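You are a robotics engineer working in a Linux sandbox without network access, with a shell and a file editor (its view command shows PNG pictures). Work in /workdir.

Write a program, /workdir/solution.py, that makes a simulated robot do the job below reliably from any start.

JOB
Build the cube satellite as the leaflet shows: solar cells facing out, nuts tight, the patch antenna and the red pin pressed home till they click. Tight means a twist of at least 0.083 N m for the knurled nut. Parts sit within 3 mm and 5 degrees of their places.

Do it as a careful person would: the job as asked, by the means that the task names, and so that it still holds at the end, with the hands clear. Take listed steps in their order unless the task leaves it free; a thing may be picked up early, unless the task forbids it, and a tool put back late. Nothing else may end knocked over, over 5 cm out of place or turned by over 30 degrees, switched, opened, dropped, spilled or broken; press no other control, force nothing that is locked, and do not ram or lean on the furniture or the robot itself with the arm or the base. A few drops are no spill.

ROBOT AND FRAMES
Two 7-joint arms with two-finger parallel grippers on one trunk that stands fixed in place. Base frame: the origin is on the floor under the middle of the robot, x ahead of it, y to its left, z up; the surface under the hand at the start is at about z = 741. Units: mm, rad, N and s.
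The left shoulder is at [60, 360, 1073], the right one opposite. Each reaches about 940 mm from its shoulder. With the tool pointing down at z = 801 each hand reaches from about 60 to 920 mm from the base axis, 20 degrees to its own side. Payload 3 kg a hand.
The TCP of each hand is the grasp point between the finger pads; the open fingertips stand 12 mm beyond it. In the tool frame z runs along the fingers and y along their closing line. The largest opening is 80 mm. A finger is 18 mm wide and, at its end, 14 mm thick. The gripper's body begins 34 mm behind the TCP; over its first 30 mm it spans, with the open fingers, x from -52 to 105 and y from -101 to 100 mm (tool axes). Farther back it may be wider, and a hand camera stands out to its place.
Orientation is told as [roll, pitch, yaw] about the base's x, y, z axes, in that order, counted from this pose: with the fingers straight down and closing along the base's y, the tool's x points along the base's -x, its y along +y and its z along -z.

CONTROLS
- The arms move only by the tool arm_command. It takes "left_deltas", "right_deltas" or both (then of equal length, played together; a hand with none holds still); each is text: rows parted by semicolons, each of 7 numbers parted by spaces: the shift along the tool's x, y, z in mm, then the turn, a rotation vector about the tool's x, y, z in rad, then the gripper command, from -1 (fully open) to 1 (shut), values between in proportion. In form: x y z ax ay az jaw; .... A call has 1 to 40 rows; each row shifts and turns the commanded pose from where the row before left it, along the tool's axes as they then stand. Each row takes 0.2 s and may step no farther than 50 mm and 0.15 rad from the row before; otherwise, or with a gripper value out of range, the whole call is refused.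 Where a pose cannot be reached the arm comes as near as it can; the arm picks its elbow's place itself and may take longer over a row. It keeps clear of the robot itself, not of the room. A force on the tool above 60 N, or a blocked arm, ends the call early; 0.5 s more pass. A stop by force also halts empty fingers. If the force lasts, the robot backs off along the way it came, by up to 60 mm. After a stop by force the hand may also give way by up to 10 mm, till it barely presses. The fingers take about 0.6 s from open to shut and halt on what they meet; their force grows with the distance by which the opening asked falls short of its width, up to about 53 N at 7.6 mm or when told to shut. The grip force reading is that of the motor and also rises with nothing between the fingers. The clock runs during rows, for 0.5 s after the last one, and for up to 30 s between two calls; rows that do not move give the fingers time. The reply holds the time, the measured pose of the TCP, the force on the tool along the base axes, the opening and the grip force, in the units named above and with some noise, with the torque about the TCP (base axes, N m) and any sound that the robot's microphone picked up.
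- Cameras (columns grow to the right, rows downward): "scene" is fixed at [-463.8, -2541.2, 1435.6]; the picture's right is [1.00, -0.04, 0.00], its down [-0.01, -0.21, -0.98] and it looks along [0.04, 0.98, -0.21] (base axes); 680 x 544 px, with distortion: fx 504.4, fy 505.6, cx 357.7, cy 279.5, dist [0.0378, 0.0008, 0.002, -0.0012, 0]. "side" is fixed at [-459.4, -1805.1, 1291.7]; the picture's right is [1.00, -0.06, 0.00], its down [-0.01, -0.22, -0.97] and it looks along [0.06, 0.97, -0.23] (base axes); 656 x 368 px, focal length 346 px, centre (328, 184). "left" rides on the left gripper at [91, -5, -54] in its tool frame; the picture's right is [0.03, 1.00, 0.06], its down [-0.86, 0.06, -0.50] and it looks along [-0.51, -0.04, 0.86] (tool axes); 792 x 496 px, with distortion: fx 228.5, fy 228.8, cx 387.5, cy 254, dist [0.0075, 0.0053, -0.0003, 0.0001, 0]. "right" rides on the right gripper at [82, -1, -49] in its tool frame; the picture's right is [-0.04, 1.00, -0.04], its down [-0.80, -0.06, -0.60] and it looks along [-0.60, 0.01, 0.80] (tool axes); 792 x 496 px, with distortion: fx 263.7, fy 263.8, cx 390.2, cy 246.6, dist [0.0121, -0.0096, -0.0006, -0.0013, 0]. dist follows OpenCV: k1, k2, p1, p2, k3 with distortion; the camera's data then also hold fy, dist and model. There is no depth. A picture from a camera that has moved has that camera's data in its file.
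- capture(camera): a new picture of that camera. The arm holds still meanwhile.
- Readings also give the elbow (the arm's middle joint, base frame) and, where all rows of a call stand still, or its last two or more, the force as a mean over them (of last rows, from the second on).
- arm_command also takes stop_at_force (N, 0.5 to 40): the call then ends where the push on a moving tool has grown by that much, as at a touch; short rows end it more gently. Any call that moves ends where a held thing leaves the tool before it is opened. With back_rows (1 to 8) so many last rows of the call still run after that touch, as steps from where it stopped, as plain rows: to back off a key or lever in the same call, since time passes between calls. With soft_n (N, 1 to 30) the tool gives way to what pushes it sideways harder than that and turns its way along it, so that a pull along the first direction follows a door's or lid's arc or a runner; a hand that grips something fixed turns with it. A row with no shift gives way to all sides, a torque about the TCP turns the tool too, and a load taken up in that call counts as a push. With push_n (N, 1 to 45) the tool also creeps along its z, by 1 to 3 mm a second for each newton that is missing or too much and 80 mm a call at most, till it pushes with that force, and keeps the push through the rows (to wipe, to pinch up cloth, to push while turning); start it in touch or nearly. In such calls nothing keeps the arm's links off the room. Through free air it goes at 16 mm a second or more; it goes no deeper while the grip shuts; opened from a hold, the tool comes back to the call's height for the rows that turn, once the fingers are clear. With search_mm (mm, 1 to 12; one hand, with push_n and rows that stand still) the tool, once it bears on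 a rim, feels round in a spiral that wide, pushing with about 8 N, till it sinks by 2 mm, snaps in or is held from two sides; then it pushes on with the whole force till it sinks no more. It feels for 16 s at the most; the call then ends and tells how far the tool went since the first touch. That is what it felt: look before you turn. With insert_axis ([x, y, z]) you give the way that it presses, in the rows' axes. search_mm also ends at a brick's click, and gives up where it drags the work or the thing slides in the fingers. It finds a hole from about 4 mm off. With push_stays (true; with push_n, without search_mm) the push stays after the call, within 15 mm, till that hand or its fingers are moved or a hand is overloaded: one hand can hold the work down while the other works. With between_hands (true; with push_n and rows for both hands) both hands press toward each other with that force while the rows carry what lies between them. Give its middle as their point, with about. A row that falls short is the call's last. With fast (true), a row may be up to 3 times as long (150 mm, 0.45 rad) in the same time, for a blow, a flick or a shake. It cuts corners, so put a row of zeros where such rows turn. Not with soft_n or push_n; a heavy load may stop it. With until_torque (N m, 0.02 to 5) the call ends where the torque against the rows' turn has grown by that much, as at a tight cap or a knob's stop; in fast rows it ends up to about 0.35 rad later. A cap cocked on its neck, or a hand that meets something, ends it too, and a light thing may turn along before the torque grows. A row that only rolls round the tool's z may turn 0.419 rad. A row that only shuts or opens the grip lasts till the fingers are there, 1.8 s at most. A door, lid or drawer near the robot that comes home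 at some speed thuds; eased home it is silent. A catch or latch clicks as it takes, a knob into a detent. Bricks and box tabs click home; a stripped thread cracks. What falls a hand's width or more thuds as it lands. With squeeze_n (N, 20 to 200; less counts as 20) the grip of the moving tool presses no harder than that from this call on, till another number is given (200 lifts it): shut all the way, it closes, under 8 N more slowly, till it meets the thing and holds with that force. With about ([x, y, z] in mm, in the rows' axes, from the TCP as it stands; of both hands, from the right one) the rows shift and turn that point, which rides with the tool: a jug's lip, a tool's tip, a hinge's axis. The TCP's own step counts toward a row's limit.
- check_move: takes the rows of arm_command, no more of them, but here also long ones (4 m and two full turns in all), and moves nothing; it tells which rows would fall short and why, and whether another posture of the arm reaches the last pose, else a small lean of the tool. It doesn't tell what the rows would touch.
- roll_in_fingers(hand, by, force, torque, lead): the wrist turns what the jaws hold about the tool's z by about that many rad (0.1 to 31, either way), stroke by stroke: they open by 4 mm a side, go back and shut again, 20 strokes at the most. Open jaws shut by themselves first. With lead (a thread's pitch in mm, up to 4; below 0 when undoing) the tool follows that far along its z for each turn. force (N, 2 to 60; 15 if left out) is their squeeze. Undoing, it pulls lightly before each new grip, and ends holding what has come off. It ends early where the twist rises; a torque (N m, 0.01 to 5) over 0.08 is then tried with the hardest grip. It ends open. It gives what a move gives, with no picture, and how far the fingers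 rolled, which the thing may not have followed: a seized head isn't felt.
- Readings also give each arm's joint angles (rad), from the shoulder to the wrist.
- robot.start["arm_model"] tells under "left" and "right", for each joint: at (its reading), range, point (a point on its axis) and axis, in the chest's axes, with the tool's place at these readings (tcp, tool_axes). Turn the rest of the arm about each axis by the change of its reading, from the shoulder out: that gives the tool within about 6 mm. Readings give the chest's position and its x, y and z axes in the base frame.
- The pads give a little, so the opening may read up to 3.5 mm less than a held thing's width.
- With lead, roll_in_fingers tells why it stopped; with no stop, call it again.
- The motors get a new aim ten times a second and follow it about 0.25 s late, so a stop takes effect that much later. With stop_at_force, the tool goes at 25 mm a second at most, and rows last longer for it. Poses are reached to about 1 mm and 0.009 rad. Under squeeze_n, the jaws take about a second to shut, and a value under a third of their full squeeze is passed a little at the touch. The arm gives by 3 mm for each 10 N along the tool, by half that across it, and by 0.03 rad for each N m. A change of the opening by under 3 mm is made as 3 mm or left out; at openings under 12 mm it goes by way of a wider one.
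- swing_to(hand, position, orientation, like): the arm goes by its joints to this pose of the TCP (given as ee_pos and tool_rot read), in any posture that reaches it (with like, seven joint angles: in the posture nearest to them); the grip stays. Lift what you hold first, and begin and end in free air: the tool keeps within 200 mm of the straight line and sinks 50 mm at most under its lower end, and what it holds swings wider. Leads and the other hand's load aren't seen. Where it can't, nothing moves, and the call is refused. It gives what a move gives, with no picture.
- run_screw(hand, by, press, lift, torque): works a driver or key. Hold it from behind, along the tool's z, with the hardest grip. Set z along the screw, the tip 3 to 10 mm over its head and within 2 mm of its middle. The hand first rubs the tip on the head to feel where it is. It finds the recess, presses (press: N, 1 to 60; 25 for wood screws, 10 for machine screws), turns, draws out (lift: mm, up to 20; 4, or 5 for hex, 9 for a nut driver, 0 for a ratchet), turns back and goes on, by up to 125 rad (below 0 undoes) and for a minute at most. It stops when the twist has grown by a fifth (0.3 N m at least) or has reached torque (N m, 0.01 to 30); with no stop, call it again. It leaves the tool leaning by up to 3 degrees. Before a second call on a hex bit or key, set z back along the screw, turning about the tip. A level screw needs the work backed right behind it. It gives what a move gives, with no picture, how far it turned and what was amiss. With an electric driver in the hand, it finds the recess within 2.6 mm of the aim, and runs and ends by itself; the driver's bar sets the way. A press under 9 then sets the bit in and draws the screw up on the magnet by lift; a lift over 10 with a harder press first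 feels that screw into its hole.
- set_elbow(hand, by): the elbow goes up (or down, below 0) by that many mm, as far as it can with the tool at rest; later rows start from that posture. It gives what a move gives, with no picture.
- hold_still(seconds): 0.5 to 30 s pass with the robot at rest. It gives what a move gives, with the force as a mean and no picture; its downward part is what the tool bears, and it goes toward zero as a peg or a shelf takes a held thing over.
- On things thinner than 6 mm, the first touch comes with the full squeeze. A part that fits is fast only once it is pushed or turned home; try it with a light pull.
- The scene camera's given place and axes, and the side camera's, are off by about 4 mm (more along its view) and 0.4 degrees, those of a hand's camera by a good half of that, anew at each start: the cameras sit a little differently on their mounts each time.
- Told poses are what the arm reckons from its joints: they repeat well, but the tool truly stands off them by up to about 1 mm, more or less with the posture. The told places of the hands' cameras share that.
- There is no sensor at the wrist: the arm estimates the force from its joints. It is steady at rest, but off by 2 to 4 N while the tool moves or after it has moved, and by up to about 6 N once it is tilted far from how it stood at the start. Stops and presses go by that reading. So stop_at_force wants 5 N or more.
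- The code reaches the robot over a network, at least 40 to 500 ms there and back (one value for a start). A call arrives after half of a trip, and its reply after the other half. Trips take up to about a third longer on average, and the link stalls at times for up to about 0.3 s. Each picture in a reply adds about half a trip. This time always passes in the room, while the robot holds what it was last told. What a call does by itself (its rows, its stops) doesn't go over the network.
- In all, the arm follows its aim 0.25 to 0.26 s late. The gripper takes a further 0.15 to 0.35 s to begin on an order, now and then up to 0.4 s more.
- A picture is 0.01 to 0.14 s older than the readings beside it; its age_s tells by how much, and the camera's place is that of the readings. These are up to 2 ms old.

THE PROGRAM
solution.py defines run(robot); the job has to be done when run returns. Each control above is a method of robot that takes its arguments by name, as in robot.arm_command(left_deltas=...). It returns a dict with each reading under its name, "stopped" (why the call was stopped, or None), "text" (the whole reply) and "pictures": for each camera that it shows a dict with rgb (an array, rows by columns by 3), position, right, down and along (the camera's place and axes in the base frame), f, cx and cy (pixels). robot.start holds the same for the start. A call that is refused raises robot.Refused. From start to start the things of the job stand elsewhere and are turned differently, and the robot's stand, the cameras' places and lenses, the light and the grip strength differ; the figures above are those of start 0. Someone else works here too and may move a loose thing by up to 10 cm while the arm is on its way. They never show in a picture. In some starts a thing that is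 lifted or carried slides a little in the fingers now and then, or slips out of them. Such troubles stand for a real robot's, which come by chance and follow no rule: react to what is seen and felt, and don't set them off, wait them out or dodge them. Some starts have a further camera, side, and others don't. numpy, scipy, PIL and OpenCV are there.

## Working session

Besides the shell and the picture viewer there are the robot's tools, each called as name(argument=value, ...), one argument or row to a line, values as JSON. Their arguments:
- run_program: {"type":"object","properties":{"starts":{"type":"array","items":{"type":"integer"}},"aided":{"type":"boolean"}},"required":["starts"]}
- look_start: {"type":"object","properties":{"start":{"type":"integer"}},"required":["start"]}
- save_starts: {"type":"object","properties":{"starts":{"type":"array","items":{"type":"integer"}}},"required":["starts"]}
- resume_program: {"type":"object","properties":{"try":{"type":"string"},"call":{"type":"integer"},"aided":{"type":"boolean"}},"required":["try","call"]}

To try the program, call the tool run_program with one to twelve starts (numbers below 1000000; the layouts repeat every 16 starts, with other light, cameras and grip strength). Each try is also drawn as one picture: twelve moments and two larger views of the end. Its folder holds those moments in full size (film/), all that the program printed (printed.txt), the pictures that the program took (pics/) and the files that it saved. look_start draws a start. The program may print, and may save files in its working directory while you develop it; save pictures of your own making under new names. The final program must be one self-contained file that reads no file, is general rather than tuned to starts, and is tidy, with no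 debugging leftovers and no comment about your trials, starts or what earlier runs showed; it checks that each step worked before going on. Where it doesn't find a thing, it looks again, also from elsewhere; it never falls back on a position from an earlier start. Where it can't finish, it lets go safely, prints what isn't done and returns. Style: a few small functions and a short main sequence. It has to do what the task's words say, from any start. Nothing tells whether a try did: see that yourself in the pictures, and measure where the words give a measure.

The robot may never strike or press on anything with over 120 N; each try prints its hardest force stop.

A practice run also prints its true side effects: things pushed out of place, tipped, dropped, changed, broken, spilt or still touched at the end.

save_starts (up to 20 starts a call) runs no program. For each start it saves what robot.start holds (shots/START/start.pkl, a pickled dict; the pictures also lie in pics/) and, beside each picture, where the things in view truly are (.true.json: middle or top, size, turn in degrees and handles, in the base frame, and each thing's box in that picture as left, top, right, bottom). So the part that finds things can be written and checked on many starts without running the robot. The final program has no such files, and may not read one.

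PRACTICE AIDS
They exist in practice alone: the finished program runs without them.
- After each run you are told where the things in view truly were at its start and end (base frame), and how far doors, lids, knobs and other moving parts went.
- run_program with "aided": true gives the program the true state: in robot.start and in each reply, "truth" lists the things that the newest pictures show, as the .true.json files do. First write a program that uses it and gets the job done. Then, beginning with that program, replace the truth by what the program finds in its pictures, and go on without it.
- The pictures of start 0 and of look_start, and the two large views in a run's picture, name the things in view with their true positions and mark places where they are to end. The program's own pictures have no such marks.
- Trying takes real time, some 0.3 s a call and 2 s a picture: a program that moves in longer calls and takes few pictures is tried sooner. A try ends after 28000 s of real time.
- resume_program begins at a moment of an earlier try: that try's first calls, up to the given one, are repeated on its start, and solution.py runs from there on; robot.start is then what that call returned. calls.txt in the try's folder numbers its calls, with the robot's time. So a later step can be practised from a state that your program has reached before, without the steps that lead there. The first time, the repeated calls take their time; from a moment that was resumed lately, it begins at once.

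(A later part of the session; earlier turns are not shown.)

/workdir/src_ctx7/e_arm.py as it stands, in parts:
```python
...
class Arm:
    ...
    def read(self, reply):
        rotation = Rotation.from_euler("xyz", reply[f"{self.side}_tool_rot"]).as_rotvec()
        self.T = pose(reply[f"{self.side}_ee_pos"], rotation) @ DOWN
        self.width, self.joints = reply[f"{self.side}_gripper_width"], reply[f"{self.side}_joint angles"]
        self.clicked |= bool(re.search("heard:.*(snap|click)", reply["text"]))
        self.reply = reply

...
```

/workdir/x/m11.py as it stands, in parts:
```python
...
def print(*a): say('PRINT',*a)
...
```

```bash
cd /workdir; for d in runs/03[1-9]*; do echo $d; sed -n '/disc/,$p' $d/log.txt | grep -v "view\| fit" | sed -e "s/ arm_//; s/'force': 20, //; s/, 'lead': 0.75//" | tr -s ' ' | cut -c1-190; done
```

```text
runs/031_start51
 disc 2.396939229782106 2.396939229782106
#301 l [679.9 100.9 882. ] F [-2.7 1.6 12.2] Tz 0.02 w 39.8 0.5 q0.6,0.4 
 at -3 2.1969392297820605
#302 l [679.9 100.9 882. ] F [-2.7 1.6 12.3] Tz -0.01 w 39.8 0.9 q0.6,0.4 
 at -2 2.1969392297820605
#303 l [679.9 100.9 882.1] F [-2.8 1.5 9.5] Tz -0.02 w 39.8 0.1 q0.6,0.4 
 at -1 2.296939229782083
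#304 l [679.9 100.8 882.1] F [-2.8 1.6 9.3] Tz 0.01 w 39.8 0.8 q0.6,0.4 
 at 0 2.296939229782083
#305 l [679.9 100.8 882.1] F [-2.1 1.2 7.5] Tz -0.01 w 39.8 0.3 q0.6,0.4 
 at 1 2.296939229782083
#306 l [679.9 100.8 882.1] F [-0.9 0.9 6.2] Tz 0.0 w 39.8 0.4 q0.6,0.4 
 at 2 2.296939229782083
#307 l [679.8 101. 896. ] F [-1.1 2.5 2.1] Tz -0.08 w 23.8 0.0 q0.6,0.4 
#308 l [679.8 100.7 881.9] F [-1.6 0.9 3.1] Tz 0.01 w 23.8 0.7 q0.6,0.4 
#309 l roll {'by': 12, 'torque': 0.13} [683.1 102.8 881.3] F [-1.2 2.7 1.5] Tz -0.14 w 24.5 0.0 q1.3,1.4 fingers rolled: 7.138 | strokes: 8
#310 l [683.2 103.4 896.5] F [-0.5 1.6 1.7] Tz -0.07 w 24.5 0.0 q1.5,1.6 left hand out of reach, approached as far as the arm can: row 3 (row 3: joint 7 at its end (1 is at the shoulder); sh
PRINT Trouble: the frame is not where it was expected
#312 l [683.4 104.3 965.1] F [-1.4 2. 2.7] Tz -0.14 w 24.5 0.1 q1.5,1.8 left hand out of reach, approached as far as the arm can: row 3 (row 3: joint 7 at its end (1 is at the shoulder); sho
#313 l [682.9 106.7 965.1] F [-2.1 1.2 2.2] Tz -0.06 w 24.5 0.0 q1.5,1.8 left hand out of reach, approached as far as the arm can: row 1 (row 1: joint 7 at its end (1 is at the shoulder); sh
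#314 l swin {'position': [420.0, 480.0, 1080.0], 'orientation': [0.0, -2.220446049250313e-16, 0.0], 'like': [-0.433, -0.527, 0.105, 2.564, 0.058, 1.101, -0.367]} [ 420.1 479.8 1080.3] F [0.2
#315 l [681.7 397.5 981.3] F [-0.5 2.3 2.9] Tz 0.17 w 24.5 0.0 q0.5,0.3 
#317 l [ 676. 119.4 1002.5] F [-2.7 2.9 1.7] Tz 0.14 w 24.5 0.0 q0.7,0.4 
#319 l [ 419.5 479.7 1081. ] F [-0.6 1. 1. ] Tz -0.06 w 24.5 0.0 q-0.5,0.0 
#320 r [ 682.6 -304.5 982.5] F [ 1.1 0.2 -3.4] Tz 0.05 w 79.9 0.1 q0.5,-0.1 
#322 r [ 675.3 -24.1 1001.1] F [ 1.3 -0.9 -1.2] Tz -0.02 w 79.9 0.1 q0.8,0.0 
#324 r [ 419.6 -480.5 1080.3] F [-0.3 -0.7 -1. ] Tz 0.01 w 79.9 0.1 q-0.6,-0.4 
#325 l [786. 11. 920.5] F [-2.4 2.3 1.4] Tz 0.02 w 24.5 0.0 q1.2,0.3 left hand out of reach, approached as far as the arm can: row 20 (row 20: the arm is stretched; short by 30.0 mm and 0.0 
#326 l [786.4 11.3 920. ] F [-2. 1.6 2.2] Tz -0.07 w 24.5 0.2 q1.3,0.3 left hand out of reach, approached as far as the arm can: row 1 (row 1: the arm is stretched; short by 44.0 mm and 0.0 
#327 l [786.3 10.9 920. ] F [-0.4 1.3 1.8] Tz -0.13 w 24.5 0.1 q1.2,0.3 left hand out of reach, approached as far as the arm can: row 1 (row 1: the arm is stretched; short by 44.0 mm and 0.0
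#328 l [786.3 10.9 920. ] F [-0.5 1.3 1.7] Tz -0.12 w 24.5 0.0 q1.2,0.3 left hand out of reach, approached as far as the arm can: row 1 (row 1: the arm is stretched; short by 44.0 mm and 0.0
#329 l [786.6 11.4 919.8] F [-0.2 1.3 1.2] Tz -0.17 w 24.5 0.1 q1.2,0.3 left hand out of reach, approached as far as the arm can: row 1 (row 1: the arm is stretched; short by 44.0 mm and 0.0
PRINT Trouble: the arm did not get to its goal
#330 l [682.1 298.7 982.5] F [-1.4 0.7 1.9] Tz -0.06 w 24.5 0.1 q0.5,-0.1 
#332 l [ 676.3 19.1 1001.8] F [-0.8 2.8 2.6] Tz 0.04 w 24.5 0.1 q0.8,0.1 
#334 l [ 420.3 481.4 1080. ] F [0.4 1.5 0.6] Tz -0.13 w 24.5 0.0 q-0.6,-0.3 
#335 r [ 682.4 -405.3 982.2] F [ 0.6 0.8 -0.1] Tz 0.18 w 79.9 0.1 q0.5,-0.3 
#337 r [ 675.8 -125.4 1001.3] F [ 0.8 -0.2 -2.2] Tz 0.11 w 79.9 0.1 q0.6,-0.1 
#339 r [ 420.9 -479.9 1080.8] F [ 0.4 -1.2 -1.6] Tz 0.14 w 79.9 0.2 q-0.6,-0.4 
#340 l [779.3 0.2 917. ] F [-1.6 0.5 1.3] Tz 0.02 w 24.5 0.1 q1.2,0.1 left hand out of reach, approached as far as the arm can: row 16 (row 16: the arm is stretched; short by 31.0 mm and 0.0
#341 l [779.4 0.2 917. ] F [-1.6 1. 1. ] Tz -0.09 w 24.5 0.1 q1.2,0.1 left hand out of reach, approached as far as the arm can: row 1 (row 1: the arm is stretched; short by 42.0 mm and 0.0 r
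#342 l [779.4 0.2 917. ] F [-1.6 1. 0.9] Tz -0.11 w 24.5 0.1 q1.2,0.1 left hand out of reach, approached as far as the arm can: row 1 (row 1: the arm is stretched; short by 42.0 mm and 0.0 r
#343 l [779.4 0.2 917. ] F [-1.6 1. 0.9] Tz -0.1 w 24.5 0.1 q1.2,0.1 left hand out of reach, approached as far as the arm can: row 1 (row 1: the arm is stretched; short by 42.0 mm and 0.0 ra
#344 l [780.3 -0.2 916.9] F [-1.3 0. 2. ] Tz 0.01 w 24.5 0.1 q1.2,0.1 left hand out of reach, approached as far as the arm can: row 1 (row 1: the arm is stretched; short by 42.0 mm and 0.0 r
PRINT Trouble: the arm did not get to its goal
#345 l [682.9 499.9 983.2] F [-2.8 0.4 1.6] Tz -0.03 w 24.5 0.1 q0.6,-0.3 
#347 l [ 676.4 218.8 1000.9] F [-2.9 1.6 0.6] Tz 0.03 w 24.5 0.2 q0.5,-0.2 
#349 l [ 419.4 480. 1080.4] F [0.4 2.4 0.5] Tz -0.11 w 24.5 0.2 q-0.6,-0.4 
#350 r [ 682.8 -204.6 982.8] F [ 0.1 -1. -1.8] Tz -0.03 w 79.9 0.0 q0.6,-0.2 
#352 r [ 647.3 55.3 1000.9] F [ 0.9 0.3 -0.2] Tz 0.05 w 79.9 0.1 q0.9,-0.1 
#354 r [ 420. -478.8 1081.7] F [-1. -2. -0.1] Tz 0.11 w 79.9 0.0 q-0.6,-0.5 
#355 l [779.8 0.1 918.7] F [-0.7 0.8 1.1] Tz -0.09 w 24.5 0.1 q1.2,-0.0 left hand out of reach, approached as far as the arm can: row 16 (row 16: the arm is stretched; short by 32.0 mm and 0
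#356 l [779.9 0.2 918.9] F [-0.7 0.7 1.3] Tz -0.08 w 24.5 0.0 q1.2,-0.0 left hand out of reach, approached as far as the arm can: row 1 (row 1: the arm is stretched; short by 42.0 mm and 0.0
#357 l [779.9 0.2 918.9] F [-0.6 0.7 1.2] Tz -0.08 w 24.5 0.1 q1.2,-0.0 left hand out of reach, approached as far as the arm can: row 1 (row 1: the arm is stretched; short by 42.0 mm and 0.0
#358 l [779.9 0.2 918.8] F [-0.6 0.9 1.1] Tz -0.07 w 24.5 0.0 q1.2,-0.0 left hand out of reach, approached as far as the arm can: row 1 (row 1: the arm is stretched; short by 42.0 mm and 0.0
#359 l [779.9 0.1 918.9] F [-0.5 0.8 1.2] Tz -0.09 w 24.5 0.1 q1.2,-0.0 left hand out of reach, approached as far as the arm can: row 1 (row 1: the arm is stretched; short by 42.0 mm and 0.0
PRINT Trouble: the arm did not get to its goal
#360 l [682.4 199.4 983. ] F [-0.8 0. 0.9] Tz 0.05 w 24.5 0.0 q0.6,-0.2 
#362 l [ 647.4 -60. 1001.1] F [-1.4 0.8 0.7] Tz 0.05 w 24.5 0.0 q0.9,-0.1 
#364 l [ 420.9 480.7 1079.7] F [-1.1 1.5 1.3] Tz -0.1 w 24.5 0.2 q-0.6,-0.5 
#365 r [ 683.5 -503.4 981.2] F [-0.1 -0.4 -0.8] Tz 0.07 w 79.9 0.1 q0.6,-0.6 
#367 r [ 674.8 -224.9 1003. ] F [ 0.3 -1.1 -0.8] Tz -0.07 w 79.9 0.1 q0.6,-0.4 
#369 r [ 419.7 -480.4 1080.6] F [-0.3 -1.3 -1.8] Tz 0.07 w 79.9 0.0 q-0.6,-0.6 
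#370 l [683.1 102.1 917.3] F [-1.2 2.3 3.1] Tz -0.05 w 24.5 0.0 q0.6,-0.2 
 true satellite frame [651.0, 74.0, 809.0] -97.0 0 [747.0, 870.0]
 true knurled nut [800.0, 349.0, 760.0] 58.0 0 [751.0, 768.0]
 true knurled nut [753.0, 365.0, 760.0] -104.0 0 [751.0, 768.0]
 true knurled nut [683.0, 102.0, 868.0] 92.0 0 [860.0, 876.0]
 real 1054 927.9 q7 -0.564
#372 l [683.1 102.1 895.2] F [-0.6 1.5 0.6] Tz -0.09 w 39.4 0.1 q0.6,-0.2 
#373 l {'stop_at_force': 8} [684. 101.6 881.9] F [-1.4 0. 3.2] Tz 0.06 w 39.4 0.1 q0.6,-0.2 stopped in row 2 (left hand): FORCE
#374 l [683. 101.9 882.1] F [-2. 0.3 2.3] Tz -0.05 w 39.4 0.1 q0.6,-0.2 
 disc 2.0491086335010777 1.8491086335010323
#375 l [684. 101.8 881.9] F [-2.8 0.2 10.1] Tz -0.07 w 39.8 0.6 q0.6,-0.2 
 at -3 1.8491086335010323
#376 l [683.9 101.7 882. ] F [-1.5 0.9 8.6] Tz -0.03 w 39.4 0.0 q0.6,-0.2 
 at -2 1.949108633501055
#377 l [683.8 101.8 882. ] F [-1.6 0.3 7.5] Tz -0.05 w 39.4 0.0 q0.6,-0.2 
 at -1 1.949108633501055
#378 l [684. 101.7 882. ] F [-2. 0.6 5.8] Tz -0.08 w 39.8 0.5 q0.6,-0.2 
 at 0 1.949108633501055
#379 l [683.2 101.9 881.9] F [-0.8 0.4 4.3] Tz -0.07 w 39.4 0.0 q0.6,-0.2 
 at 1 1.8491086335010323
#380 l [683.7 102.9 882.2] F [-1.6 -0.2 2.2] Tz -0.02 w 39.4 0.0 q0.6,-0.2 
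 at 2 2.1491086335011005
#381 l [683.7 102.2 896.2] F [-0.6 1.4 2.9] Tz -0.05 w 23.5 0.0 q0.6,-0.2 
#382 l [683.6 102. 882.1] F [-0.9 -0.2 4.8] Tz -0.06 w 23.5 0.1 q0.6,-0.2 
#383 l roll {'by': 12, 'torque': 0.13} [683.7 102.8 881.8] F [-0.5 0.2 2.5] Tz -0.05 w 24.5 0.1 q0.8,0.8 fingers rolled: 11.816 | strokes: 8
#384 l [683.6 103. 917.9] F [-1.2 1. 0.7] Tz -0.17 w 24.5 0.2 q0.6,0.2 
 true satellite frame [649.0, 76.0, 809.0] -101.0 0 [747.0, 870.0]
 true knurled nut [800.0, 349.0, 760.0] 58.0 0 [751.0, 768.0]
 true knurled nut [753.0, 365.0, 760.0] -104.0 0 [751.0, 768.0]
 true knurled nut [683.0, 102.0, 867.0] 80.0 0 [858.0, 875.0]
 real 1547 1011.3 q7 -0.372
#386 l [685. 102.4 897.1] F [-1.2 1.5 1.1] Tz -0.02 w 24.5 0.1 q0.6,0.2 
#387 l [684.2 102.6 882.4] F [-0.9 1. 1.9] Tz 0.05 w 24.5 0.1 q0.6,0.2 
#388 l roll {'by': 12, 'torque': 0.13} [684.1 103.4 882.3] F [-0.8 -0.2 1.1] Tz 0.03 w 24.1 0.1 q0.7,0.7 fingers rolled: 12.008 | strokes: 5
#389 l [684.4 102. 917.9] F [-2. 0.6 0.4] Tz -0.21 w 24.1 0.0 q0.6,0.2 
 true satellite frame [650.0, 77.0, 809.0] -101.0 0 [747.0, 870.0]
 true knurled nut [800.0, 349.0, 760.0] 58.0 0 [751.0, 768.0]
 true knurled nut [753.0, 365.0, 760.0] -104.0 0 [751.0, 768.0]
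 true knurled nut [684.0, 103.0, 865.0] 112.0 0 [857.0, 873.0]
 real 1813 1067.6 q7 -0.443
#391 l [684.5 103.3 896.2] F [-0.5 0.3 2. ] Tz -0.01 w 24.1 0.0 q0.6,0.2 
#392 l [684.6 102.4 882.1] F [-0.9 0.5 3.1] Tz 0.03 w 24.1 0.0 q0.6,0.2 
#393 l roll {'by': 12, 'torque': 0.13} [686.9 102.3 880.7] F [-0.5 1.1 0.4] Tz 0.0 w 24.1 0.0 q0.7,0.4 fingers rolled: 3.63 | strokes: 6 | stopped: the twist at the wrist rose to the torque 
#394 l [684.6 102.9 918. ] F [-0.7 0.6 1.2] Tz -0.09 w 24.1 0.1 q0.6,0.2 
 true satellite frame [649.0, 82.0, 809.0] -110.0 0 [747.0, 870.0]
 true knurled nut [800.0, 349.0, 760.0] 58.0 0 [751.0, 768.0]
 true knurled nut [753.0, 365.0, 760.0] -104.0 0 [751.0, 768.0]
 true knurled nut [687.0, 102.0, 865.0] -101.0 0 [857.0, 873.0]
 real 2051 1114.2 q7 -0.445
#396 l [687.2 101.8 896.5] F [-0.8 0.7 1.3] Tz -0.08 w 24.1 0.1 q0.6,0.3 
#397 l [687.4 102.8 882.1] F [-0.3 1.5 4.4] Tz 0.14 w 24.1 0.1 q0.6,0.3 
#398 l roll {'by': 2, 'torque': 0.13} [687.6 103. 882.2] F [-2.2 1.9 2.4] Tz 0.01 w 24.1 0.0 q0.6,0.3 fingers rolled: 0.035 | strokes: 2 | stopped: the twist at the wrist rose to the torque 
#399 l [687.9 102.1 916.9] F [ 0. 1.6 -0.3] Tz -0.18 w 24.1 0.0 q0.6,0.3 
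 true satellite frame [649.0, 82.0, 809.0] -110.0 0 [747.0, 870.0]
 true knurled nut [800.0, 349.0, 760.0] 58.0 0 [751.0, 768.0]
 true knurled nut [753.0, 365.0, 760.0] -104.0 0 [751.0, 768.0]
 true knurled nut [687.0, 102.0, 865.0] -103.0 0 [857.0, 873.0]
 real 2097 1136.7 q7 -0.586
#401 l [688.4 102.2 896.1] F [0.1 0.8 2.5] Tz -0.02 w 24.1 0.1 q0.6,0.3 
#402 l [688.9 103.4 881.9] F [-0.4 0.1 3.3] Tz 0.06 w 24.1 0.1 q0.6,0.3 
#403 l roll {'by': 2, 'torque': 0.2} [689.5 101.5 883.4] F [-1.5 1.4 1.4] Tz -0.07 w 24.1 0.0 q0.7,0.6 fingers rolled: 2.007 | strokes: 4
#404 l [688.5 103.2 917.2] F [-1.3 0.8 1.6] Tz -0.22 w 24.1 0.1 q0.6,0.3 
 true satellite frame [652.0, 82.0, 809.0] -113.0 0 [747.0, 870.0]
 true knurled nut [800.0, 349.0, 760.0] 58.0 0 [751.0, 768.0]
 true knurled nut [753.0, 365.0, 760.0] -104.0 0 [751.0, 768.0]
 true knurled nut [691.0, 101.0, 865.0] -143.0 0 [857.0, 873.0]
 real 2220 1169.4 q7 -0.588
#406 l [691.7 101.2 896.3] F [-0.9 1.5 2.8] Tz -0.04 w 24.1 0.1 q0.6,0.3 
#407 l [691.9 101.2 882.1] F [-2.6 1.7 6. ] Tz 0.08 w 24.1 0.3 q0.6,0.3 
#408 l roll {'by': 2, 'torque': 0.2} [691.4 101.1 882.1] F [-0.7 2.8 -0.1] Tz -0.02 w 24.1 0.0 q0.7,0.6 fingers rolled: 2.007 | strokes: 2
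#409 l [690.7 101.4 916.6] F [-0.9 1.1 0.3] Tz -0.15 w 24.1 0.1 q0.6,0.3 
 true satellite frame [652.0, 82.0, 809.0] -113.0 0 [747.0, 870.0]
 true knurled nut [800.0, 349.0, 760.0] 58.0 0 [751.0, 768.0]
 true knurled nut [753.0, 365.0, 760.0] -104.0 0 [751.0, 768.0]
 true knurled nut [691.0, 101.0, 865.0] -146.0 0 [857.0, 873.0]
 real 2274 1192.7 q7 -0.63
#411 l [690.8 101.4 896.2] F [-2.4 1.2 1.4] Tz -0.01 w 24.1 0.1 q0.6,0.3 
#412 l [691.6 101. 881.9] F [-2.5 0.4 2.3] Tz 0.06 w 24.1 0.0 q0.6,0.3 
#413 l roll {'by': 2, 'torque': 0.2} [690.9 100.4 882.9] F [-0.4 0.3 0.9] Tz -0.1 w 24.1 0.1 q0.7,0.6 fingers rolled: 2.007 | strokes: 4
#414 l [692. 101. 917.1] F [-1.1 0.5 1.7] Tz -0.16 w 24.1 0.1 q0.6,0.3 
 true satellite frame [654.0, 83.0, 809.0] -114.0 0 [747.0, 870.0]
 true knurled nut [800.0, 349.0, 760.0] 58.0 0 [751.0, 768.0]
 true knurled nut [753.0, 365.0, 760.0] -104.0 0 [751.0, 768.0]
 true knurled nut [693.0, 100.0, 865.0] -150.0 0 [857.0, 873.0]
 real 2378 1225.1 q7 -0.63
#416 l [694.5 100.7 897.2] F [-0.7 1.6 0.1] Tz -0.01 w 24.1 0.1 q0.6,0.3 
#417 l [694.4 100.9 882. ] F [-3.7 1.3 4.7] Tz -0.09 w 24.1 0.4 q0.7,0.3 
#418 l roll {'by': 2, 'torque': 0.2} [693.9 100.1 882.6] F [-0.4 -0.1 1.1] Tz 0.05 w 24.1 0.0 q0.7,0.5 fingers rolled: 2.007 | strokes: 3
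#419 l [694.1 101.4 916.2] F [-2. 1.2 0.9] Tz -0.16 w 24.1 0.1 q0.6,0.3 
 true satellite frame [655.0, 83.0, 809.0] -115.0 0 [747.0, 870.0]
 true knurled nut [800.0, 349.0, 760.0] 58.0 0 [751.0, 768.0]
 true knurled nut [753.0, 365.0, 760.0] -104.0 0 [751.0, 768.0]
 true knurled nut [694.0, 100.0, 865.0] -153.0 0 [857.0, 873.0]
 real 2445 1251.2 q7 -0.646
Traceback (most recent call last):
 File "solution.py", line 1635, in run
 try: main(begin(robot))
 ~~~~^^^^^^^^^^^^^^
 File "solution.py", line 1667, in main
 b.mount(step); keep(b,'step%d'%i)
 ~~~~~~~^^^^^^
 File "solution.py", line 1547, in mount
 self.bench.build_in(part, self.seat)
 ~~~~~~~~~~~~~~~~~~~^^^^^^^^^^^^^^^^^
 File "solution.py", line 829, in build_in
 self.loose.remove(part)
 ~~~~~~~~~~~~~~~~~^^^^^^
ValueError: list.remove(x): x not in list

runs/032_start52
 disc 1.475385623857278 1.475385623857278
#297 r [591.3 124.1 862.7] F [-3.1 -1.8 7.6] Tz 0.08 w 40.0 0.0 q0.8,0.1 
 at -3 1.2753856238573462
#298 r [591.4 124.2 862.7] F [-2.6 -1.3 6.2] Tz 0.07 w 40.0 0.0 q0.8,0.1 
 at -2 1.2753856238573462
#299 r [591.4 124.2 862.8] F [-2. -0.9 4.5] Tz 0.07 w 40.0 0.0 q0.8,0.1 
 at -1 1.3753856238572553
#300 r [591.4 124.2 862.8] F [-1.4 -0.1 2.7] Tz 0.1 w 40.0 0.1 q0.8,0.1 
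 at 0 1.3753856238572553
#301 r [591.4 124.2 862.9] F [-0.8 0.4 1.6] Tz 0.12 w 40.0 0.1 q0.8,0.1 
 at 1 1.475385623857278
#302 r [591.4 124.1 862.9] F [-0.2 0.9 -0.8] Tz 0.14 w 40.0 0.0 q0.8,0.1 
 at 2 1.475385623857278
#303 r [591. 124.1 877.7] F [ 0.3 0.4 -2.3] Tz 0.08 w 24.0 0.0 q0.7,0.1 
#304 r [591.2 124.2 863.2] F [ 0.1 1.8 -1.7] Tz 0.08 w 24.0 0.2 q0.8,0.1 
#305 r roll {'by': 12, 'torque': 0.13} [590.4 123.1 862.1] F [-0.5 0.9 -0.5] Tz 0.08 w 23.2 0.0 q0.8,0.3 fingers rolled: 12.008 | strokes: 6
#306 r [590.2 124.2 897.7] F [ 0.5 0.3 -1.6] Tz 0.16 w 23.2 0.0 q0.7,0.2 
 true satellite frame [629.0, 100.0, 792.0] 9.0 0 [732.0, 852.0]
 true knurled nut [594.0, 123.0, 850.0] 143.0 0 [842.0, 858.0]
 true knurled nut [741.0, -301.0, 744.0] -123.0 0 [736.0, 752.0]
 true knurled nut [767.0, -337.0, 744.0] 2.0 0 [736.0, 752.0]
 real 817 784.8 q7 -0.134
#308 r [594.7 122. 878.2] F [0.8 0.3 0.8] Tz 0.01 w 23.2 0.1 q0.8,0.2 
#309 r [594.8 122.6 862.9] F [-2. 1. -0.6] Tz 0.14 w 23.2 0.0 q0.8,0.2 
#310 r roll {'by': 12, 'torque': 0.13} [594.9 121.4 863.6] F [-1.9 -0.8 -2. ] Tz 0.06 w 23.0 0.1 q0.8,0.3 fingers rolled: 12.008 | strokes: 6
#311 r [594.5 123.2 897.3] F [-0.2 0.5 -1.4] Tz 0.18 w 23.0 0.1 q0.7,0.3 
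 true satellite frame [630.0, 101.0, 792.0] 11.0 0 [732.0, 852.0]
 true knurled nut [595.0, 123.0, 849.0] 178.0 0 [841.0, 857.0]
 true knurled nut [741.0, -301.0, 744.0] -123.0 0 [736.0, 752.0]
 true knurled nut [767.0, -337.0, 744.0] 2.0 0 [736.0, 752.0]
 real 1009 842.0 q7 -0.138
#313 r [595. 122.6 878.1] F [-1.2 -1.2 -0.1] Tz 0.09 w 23.0 0.0 q0.8,0.3 
#314 r [595.5 122.8 862.9] F [-0.3 -0.6 -0.9] Tz 0.09 w 23.0 0.0 q0.8,0.2 
#315 r roll {'by': 12, 'torque': 0.13} [594.6 120.5 862.4] F [-1. 2.7 -0.8] Tz 0.16 w 23.0 0.1 q0.8,0.0 fingers rolled: 8.517 | strokes: 7 | stopped: the twist at the wrist rose to the torqu
#316 r [594.9 122.5 898.4] F [-0.6 0.7 -0.7] Tz 0.15 w 23.2 0.0 q0.7,0.2 
PRINT Trouble: the frame is not where it was expected
#318 r [595. 121.7 999.9] F [ 0.6 0.4 -1.9] Tz 0.05 w 23.2 0.0 q0.6,0.3 
#319 r [ 420.6 -481. 1079. ] F [-0.8 1.3 -1.1] Tz 0.11 w 23.2 0.1 q-0.5,-0.2 
#320 l [719.1 415.5 995.5] F [-0.9 -2.1 0.7] Tz -0.14 w 79.8 0.0 q0.7,0.2 
#322 l [ 714.6 137.3 1016.1] F [ 0.7 -0.9 1.3] Tz -0.02 w 79.8 0.1 q0.8,0.3 
#324 l [ 419.2 479.4 1079.9] F [ 0.7 -1. -0.1] Tz -0.01 w 79.8 0.0 q-0.5,-0.0 
#325 r [ 701.2 -332.7 992.5] F [ 0.8 1.4 -0.3] Tz 0.1 w 23.2 0.1 q0.6,-0.0 
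#327 r [ 694.5 -52.8 1008.8] F [0.7 1.6 0.6] Tz 0.14 w 23.2 0.1 q0.8,0.1 
#329 r [596. 122.8 897.7] F [ 0.3 -0.2 -0.5] Tz 0.12 w 23.2 0.1 q0.7,0.2 
PRINT Trouble: the frame is not where it was expected
#331 r [ 596.5 122.6 1000.4] F [-0.5 0.2 -0.6] Tz 0.09 w 23.2 0.0 q0.6,0.3 
#332 r [ 419.3 -479.5 1081. ] F [0.6 0.7 0.3] Tz 0.02 w 23.2 0.0 q-0.5,-0.2 
#333 l [719.3 315.3 997. ] F [ 0. -1.2 0.4] Tz -0.08 w 79.8 0.1 q0.7,0.2 
#335 l [ 696.4 46.3 1016.7] F [ 0.1 -1.1 0.5] Tz 0.0 w 79.8 0.1 q0.9,0.2 
#337 l [ 419.8 479.6 1079.9] F [ 0.1 -0.2 -0.6] Tz 0.04 w 79.8 0.1 q-0.5,-0.1 
#338 r [ 701.8 -432.5 991.1] F [ 0.8 0.8 -0.1] Tz 0.06 w 23.2 0.1 q0.6,-0.2 
#340 r [ 695.3 -152.3 1009. ] F [ 1.9 2.9 -1. ] Tz 0.2 w 23.2 0.1 q0.7,-0.0 
#342 r [596.3 121.8 897.4] F [ 0.2 0.5 -0.3] Tz 0.06 w 23.2 0.1 q0.7,0.2 
PRINT Trouble: the frame is not where it was expected
#344 r [ 595.3 121.1 1000.1] F [-1. 0. -0.8] Tz 0.07 w 23.2 0.0 q0.6,0.2 
#345 r [ 419.4 -479.6 1080.3] F [ 0.2 1.7 -0.8] Tz 0.05 w 23.2 0.0 q-0.6,-0.3 
#346 l [719.8 515.6 997.8] F [ 0.5 -0.2 0.4] Tz -0.06 w 79.8 0.1 q0.7,-0.1 
#348 l [ 714.7 237.5 1016. ] F [-0.3 -0.8 0.6] Tz -0.04 w 79.8 0.0 q0.7,0.1 
#350 l [ 419.4 480.5 1079.9] F [-0.2 -0.7 -1. ] Tz 0.0 w 79.8 0.1 q-0.5,-0.2 
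#351 r [ 700.6 -231.8 990.2] F [ 1.7 0.6 -1.2] Tz 0.14 w 23.2 0.0 q0.6,-0.0 
#353 r [ 662.8 25.8 1010. ] F [ 3. 0.7 -1.4] Tz 0.02 w 23.2 0.1 q0.9,0.1 
#355 r [596.2 122.3 898.2] F [-1.3 -0.6 -0.2] Tz 0.11 w 23.2 0.1 q0.7,0.2 
PRINT Trouble: the frame is not where it was expected
#357 r [ 595.9 122.4 1000.3] F [ 0.2 0.9 -1.9] Tz 0.04 w 23.2 0.0 q0.6,0.2 
#358 r [ 420.4 -480.9 1079.8] F [-1. 2.4 -1. ] Tz 0.14 w 23.2 0.0 q-0.6,-0.3 
#359 l [719. 216.3 996.9] F [ 0.6 -0.6 0.3] Tz 0.03 w 79.8 0.0 q0.7,0.1 
#361 l [ 661. -26.7 1016.8] F [-0.7 -1. 1.3] Tz -0.04 w 79.8 0.0 q0.9,0.2 
#363 l [ 419.2 479.8 1079.8] F [ 0.9 -0.2 -0.8] Tz 0.07 w 79.8 0.1 q-0.5,-0.2 
#364 r [ 700.9 -532.6 991.1] F [ 1. 1.8 -1.2] Tz 0.15 w 23.2 0.1 q0.7,-0.3 
#366 r [ 695.8 -253. 1010.4] F [0.7 1.6 0.4] Tz 0.1 w 23.2 0.0 q0.6,-0.2 
#368 r [596.5 122.5 897.3] F [ 1.1 -0.7 -1.6] Tz 0.09 w 23.2 0.1 q0.7,0.1 
PRINT Trouble: the frame is not where it was expected
#370 r [ 596.4 122.4 1000. ] F [ 0.4 1.9 -0.7] Tz 0.19 w 23.2 0.1 q0.6,0.1 
#371 r [ 419.5 -480.7 1079.3] F [-0.6 -0.3 -1.5] Tz 0.04 w 23.2 0.0 q-0.6,-0.4 
#372 l [719.2 386.4 997. ] F [-0.8 -0.7 0.5] Tz -0.01 w 79.8 0.0 q0.6,-0.1 
#374 l [ 714.8 107.5 1017. ] F [ 0. -0.5 1.4] Tz -0.05 w 79.8 0.1 q0.8,0.0 
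#376 l [ 419.3 480.1 1080.2] F [ 1. -1.7 0.2] Tz -0.06 w 79.8 0.1 q-0.6,-0.3 
#377 r [ 700.9 -360.9 990.3] F [ 1.7 1.7 -1.8] Tz 0.16 w 23.2 0.0 q0.6,-0.2 
#379 r [ 696.1 -83.9 1010.1] F [ 2.1 3.3 -2.5] Tz 0.18 w 23.2 0.1 q0.8,-0.1 
#381 r [596. 122.4 896.7] F [ 1.1 1.5 -0.5] Tz 0.22 w 23.2 0.0 q0.7,0.1 
PRINT Trouble: the frame is not where it was expected
Traceback (most recent call last):
 File "solution.py", line 1635, in run
 try: main(begin(robot))
 ~~~~^^^^^^^^^^^^^^
 File "solution.py", line 1667, in main
 b.mount(step); keep(b,'step%d'%i)
 ~~~~~~~^^^^^^
 File "solution.py", line 1538, in mount
 self.persist(self.screw_on, arm, step)
 ~~~~~~~~~~~~^^^^^^^^^^^^^^^^^^^^^^^^^^
 File "solution.py", line 1301, in persist
 raise Failure("the troubles do not end")
<run_path>.Failure: the troubles do not end
```

```bash
cd /workdir; sed -n '/^#334/,$p' runs/028_start35/log.txt | grep -v "^#" | cut -c1-150 | head -20; grep -n "def main" -A40 runs/028_start35/solution.py | cut -c1-200 | head -40; sed -n '297,306p' runs/030_start52/calls.txt
```

```text
   nut probe [0.19, 0.17, 0.12, 0.15, 0.13, 0.12, 0.02, 0.06] [0.11, 0.19, 0.13, 0.09, 0.17, 0.21, 0.26, 0.23, 0.12, 0.17, 0.19, 0.15, 0.11, 0.13, 0.1
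   fit 19 follow knurled nut [18] sup 0.91 at [699.98 354.55 751.58] 0.0 moved [ 0.02  0.24 -0.04] [0.   0.   0.01]
   fit 20 follow knurled nut [18] sup 0.91 at [699.98 354.55 751.58] 0.0 moved [ 0.02  0.24 -0.04] [0.   0.   0.01]
   fit 21 firm knurled nut [19] sup 0.81 at [680.19  56.5  889.04] -91.0 moved [ 0.92 -0.25  0.08] [ 0.01  0.07 -0.  ]
   fit 22 follow frame [19] sup 0.16 at [649.05  89.55 747.11] -91.2 moved [-0.19  0.48 -0.01] [ 0.    0.   -0.09]
   fit 23 follow frame [19] sup 0.67 at [649.5   92.53 747.05] -91.7 moved [-3.18  0.87 -0.08] [-0.   -0.   -0.51]
   fit 24 best_slid knurled nut [19] sup 0.56 at [680.1   55.68 888.76] -91.0 moved [ 0.16 -0.33 -0.28] [ 0.25  2.3  -0.01]
   fit 25 best_slid knurled nut [19] sup 0.83 at [680.39  57.27 889.33] -91.0 moved [ 0.15 -0.07  0.37] [0.19 1.27 0.  ]
   fit 26 best_slid knurled nut [19] sup 0.83 at [680.41  58.96 890.26] -91.0 moved [-0.09 -0.07  1.24] [ 0.2  -1.63  0.01]
   fit 27 best_slid knurled nut [19] sup 0.52 at [680.42  55.67 888.63] -91.0 moved [ 0.36 -0.01  2.6 ] [ 0.13  0.63 -0.01]
   fit 28 best_slid knurled nut [19] sup 0.19 at [680.4   57.45 886.44] -91.0 moved [-0.04 -0.06  0.48] [ 0.07 -0.68 -0.  ]
   fit 29 best_slid knurled nut [19] sup 0.18 at [680.77  58.81 887.27] -91.0 moved [0.06 0.29 1.27] [-0.19  0.71 -0.01]
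   fit 30 best_slid knurled nut [19] sup 0.30 at [680.38  56.07 881.22] -91.0 moved [-0.32 -0.05 -1.79] [ 0.09 -0.2  -0.01]
   fit 31 best_slid knurled nut [19] sup 0.40 at [680.21  57.64 880.98] -91.0 moved [-0.21 -0.26 -1.99] [ 0.13 -0.16 -0.  ]
   fit 32 best_slid knurled nut [19] sup 0.43 at [680.36  59.23 880.93] -91.0 moved [-0.1  -0.12 -2.1 ] [ 0.09 -0.13  0.  ]
   fit 33 best_slid knurled nut [19] sup 0.35 at [680.22  55.81 880.18] -91.0 moved [ 0.06 -0.22  0.15] [ 0.09  0.19 -0.  ]
   fit 34 best_slid knurled nut [19] sup 0.35 at [680.31  57.39 880.39] -91.0 moved [ 0.02 -0.15  0.42] [0.06 0.3  0.  ]
   fit 35 best_slid knurled nut [19] sup 0.41 at [680.29  58.98 880.67] -91.0 moved [-0.06 -0.2   0.65] [0.11 0.   0.01]
   fit 36 follow frame [20] sup 0.67 at [649.6   92.42 747.13] -91.5 moved [0.11 0.1  0.09] [-0.   -0.    0.15]
   fit 37 follow frame [20] sup 0.67 at [649.6   92.42 747.13] -91.5 moved [0.11 0.1  0.09] [-0.   -0.    0.15]
1541:def main(b):
1542-    B=b.bench
1543-    for step in STEPS[len(B.used):][:2]: b.mount(step)
1544-    for step in STEPS[-2:]: b.mount(step); truth('pin','patch','frame')
297 736.1 s arm_command
298 737.3 s arm_command
299 751.7 s arm_command
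300 753.1 s arm_command
301 766.9 s arm_command
302 768.1 s arm_command
303 781.9 s arm_command
304 783.2 s arm_command
305 791.0 s roll_in_fingers
306 793.5 s arm_command
```

```bash
cd /workdir && grep "nut " runs/028_start35/log.txt | grep -v " fit \|nut pre" | cut -c1-330 | tail -14; grep -n "probe" -B12 -A6 runs/028_start35/solution.py | cut -c1-170 | head -50
```

```text
   nut post False [(223.0, [858.0, 875.0])] frame [([650.0, 92.0, 809.0], -92.0)] q7 -0.494 t 900.0 real 1139
   nut post False [(143.0, [858.0, 875.0])] frame [([650.0, 92.0, 809.0], -92.0)] q7 -0.489 t 910.4 real 1163
   nut post False [(61.0, [858.0, 874.0])] frame [([650.0, 92.0, 809.0], -91.0)] q7 -0.487 t 920.8 real 1190
   nut post False [(341.0, [858.0, 874.0])] frame [([650.0, 92.0, 809.0], -91.0)] q7 -0.492 t 931.3 real 1217
   nut post False [(260.0, [858.0, 874.0])] frame [([650.0, 92.0, 809.0], -91.0)] q7 -0.49 t 942.0 real 1247
   nut post False [(180.0, [858.0, 874.0])] frame [([650.0, 92.0, 809.0], -91.0)] q7 -0.489 t 952.5 real 1275
   nut post False [(100.0, [858.0, 874.0])] frame [([650.0, 92.0, 809.0], -91.0)] q7 -0.487 t 962.9 real 1302
   nut post False [(19.0, [857.0, 874.0])] frame [([650.0, 92.0, 809.0], -91.0)] q7 -0.492 t 973.7 real 1331
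   nut post False [(299.0, [857.0, 874.0])] frame [([650.0, 92.0, 809.0], -91.0)] q7 -0.49 t 984.4 real 1356
   nut post False [(219.0, [857.0, 873.0])] frame [([650.0, 92.0, 809.0], -91.0)] q7 -0.492 t 997.2 real 1384
   nut post False [(138.0, [857.0, 873.0])] frame [([650.0, 92.0, 809.0], -91.0)] q7 -0.489 t 1007.7 real 1411
   nut post False [(63.0, [857.0, 873.0])] frame [([650.0, 92.0, 809.0], -91.0)] q7 -0.487 t 1019.6 real 1443
   nut post True [(68.0, [857.0, 873.0])] frame [([650.0, 92.0, 809.0], -92.0)] q7 0.792 t 1034.7 real 1474
   nut probe [-0.01, 0.06, 0.0, -0.01, 0.01, 0.04, 0.05, 0.04] [0.1, 0.14, 0.19, 0.15, 0.22, 0.23, 0.3, 0.28, 0.23, 0.22, 0.3, 0.18, 0.24, 0.28, 0.25, 0.26] [(51.0, [857.0, 873.0])] frame [([650.0, 92.0, 809.0], -92.0)] q7 0.684 t 1060.5 real 1547
1524-    open('log.txt','w').write('\n'.join(_out)+'\n'); pickle.dump(LOG,open('log.pkl','wb')); pickle.dump(STATES,open('states.pkl','wb'))
1525-
1526-def nuts(arm,*a):
1527-    t=[t for t in TRUTH[0] if 'nut' in t['name'] and norm(t['centre']-arm.T[:3,3])<25]; f=[t for t in TRUTH[0] if 'frame' in t['name']]
1528-    say('   nut',*a,[((x['yaw']-f[0]['yaw'])%360,x['foot_top_z']) for x in t if f],'frame',[(x['centre'],x['yaw']) for x in f],'q7',arm.reply[arm.side+'_joint angles
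1529-_roll=Arm.roll
1530-def roll(arm,*a):
1531-    nuts(arm,'pre'); r=_roll(arm,*a); arm.look(); nuts(arm,'post',r)
1532-    if r:
1533-        arm.send([spin(-0.3),REST]); free=[arm.twist for _ in range(8) if arm.send([spin(0.012)])]
1534-        arm.send([0, shift(z=6), REST], squeeze_n=200)
1535-        tw=[arm.twist for _ in range(16) if arm.send([spin(0.02)])]
1536:        arm.send([shift(z=-6), REST, 21]); arm.aim=arm.T; arm.look(); nuts(arm,'probe',free,tw)
1537-    return r
1538-Arm.roll=roll
1539-_print=print
1540-def print(*a): say('PRINT',*a)
1541-def main(b):
1542-    B=b.bench
```

```bash
cd /workdir && export OMP_NUM_THREADS=1 && cat > t12.py <<'EOF'
# collects look_around view sets (with truth and the bench state before) from aided logs
from dev import *
import re,zlib
def sets():
    out=[]
    for d in sorted(glob.glob('runs/0[2-9][0-9]_*')):
        if int(d[5:8])<27 or not os.path.exists(d+'/log.txt'): continue
        lines=open(d+'/log.txt').read().split('\n'); label=None
        for i,l in enumerate(lines):
            if 'STATE' in l: label=l.split()[2]
            if l.startswith('PRINT') and ('Looking' in l or 'Trouble' in l):
                vs=[]
                for m in lines[i+1:]:
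                    if m.startswith('PRINT') or 'fit' in m: break
                    if ' view ' in m: vs.append(int(m.split()[2]))
                if len(vs)>=4: out.append((d[5:],label,vs[:4],l[6:]))
    return out
if __name__=='__main__':
    for s in sets(): print(s)
EOF
python3 t12.py | cut -c1-120 | awk '{k=$1$2} c[k]++<1'
```

```text
Traceback (most recent call last):
  File "/workdir/t12.py", line 19, in <module>
    for s in sets(): print(s)
             ~~~~^^
  File "/workdir/t12.py", line 15, in sets
    if ' view ' in m: vs.append(int(m.split()[2]))
                                ~~~^^^^^^^^^^^^^^
ValueError: invalid literal for int() with base 10: '[view'
```

```bash
cd /workdir && export OMP_NUM_THREADS=1 && sed -i "s/if ' view ' in m:/if re.match(r'#\\\\d+ view',m):/" t12.py && python3 t12.py | cut -c1-120 | awk '{k=$1$2} c[k]++<1'; grep -h "\[view" runs/030*/log.txt | head -1 | cut -c200-600
```

```text
('027_start33', 'step5', [47, 48, 49, 50], 'Looking again, as a thing slipped from the fingers')
('027_start36', 'survey', [16, 17, 18, 19], 'Looking again, as there is no room for the frame and the rack within reach'
('027_start36', 'step10', [61, 62, 63, 64], 'Looking again, as the rack cannot be slid to its place')
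('029_start37', 'survey', [18, 19, 20, 21], 'Looking again, as the frame is not where it was expected')
('029_start38', 'survey', [22, 23, 24, 25], 'Looking again, as the frame is not where it was expected')
('029_start38', 'step9', [70, 71, 72, 73], 'Looking again, as the solar panel does not go in')
('029_start38', 'rack', [83, 84, 85, 86], 'Looking again, as a thing slipped from the fingers')
('029_start39', 'arranged', [23, 24, 25, 26], 'Looking again, as a thing slipped from the fingers')
('029_start39', 'step12', [74, 75, 76, 77], 'Looking again, as the arm did not get to its goal')
('029_start39', 'step15', [88, 89, 90, 91], 'Looking again, as a thing slipped from the fingers')
('029_start40', 'survey', [17, 18, 19, 20], 'Looking again, as the red pin is not in the fingers')
('029_start40', 'arranged', [37, 38, 39, 40], 'Looking again, as a thing slipped from the fingers')
('029_start41', 'step2', [32, 33, 34, 35], 'Looking again, as the computer board is not where it was expected')
('029_start42', 'survey', [20, 21, 22, 23], 'Looking again, as the frame is not where it was expected')
('029_start43', 'step13', [63, 64, 65, 66], 'Looking again, as a thing slipped from the fingers')
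('029_start43', 'step14', [70, 71, 72, 73], 'Looking again, as there is no knurled nut to be taken')
('029_start44', 'survey', [18, 19, 20, 21], 'Looking again, as the spacer bar is not where it was expected')
('029_start44', 'step5', [50, 51, 52, 53], 'Looking again, as the radio board is not where it was expected')
('029_start45', 'survey', [19, 20, 21, 22], 'Looking again, as the red pin is not where it was expected')
('029_start46', 'survey', [20, 21, 22, 23], 'Looking again, as there is no way to bring the frame to a better place')
('029_start47', 'step2', [34, 35, 36, 37], 'Looking again, as the computer board is not where it was expected')
('029_start47', 'step15', [78, 79, 80, 81], 'Looking again, as the frame is not where it was expected')
('030_start49', 'step12', [72, 73, 74, 75], 'Trouble: the arm did not get to its goal')
('030_start51', 'survey', [22, 23, 24, 25], 'Trouble: the frame is not where it was expected')
('030_start51', 'step11', [70, 71, 72, 73], 'Trouble: the arm did not get to its goal')
('030_start52', 'rack', [56, 57, 58, 59], 'Trouble: the antenna deck is not where it was expected')
('031_start51', None, [4, 5, 6, 7], 'Trouble: the frame is not where it was expected')
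('032_start52', None, [6, 7, 8, 9], 'Trouble: the frame is not where it was expected')
```

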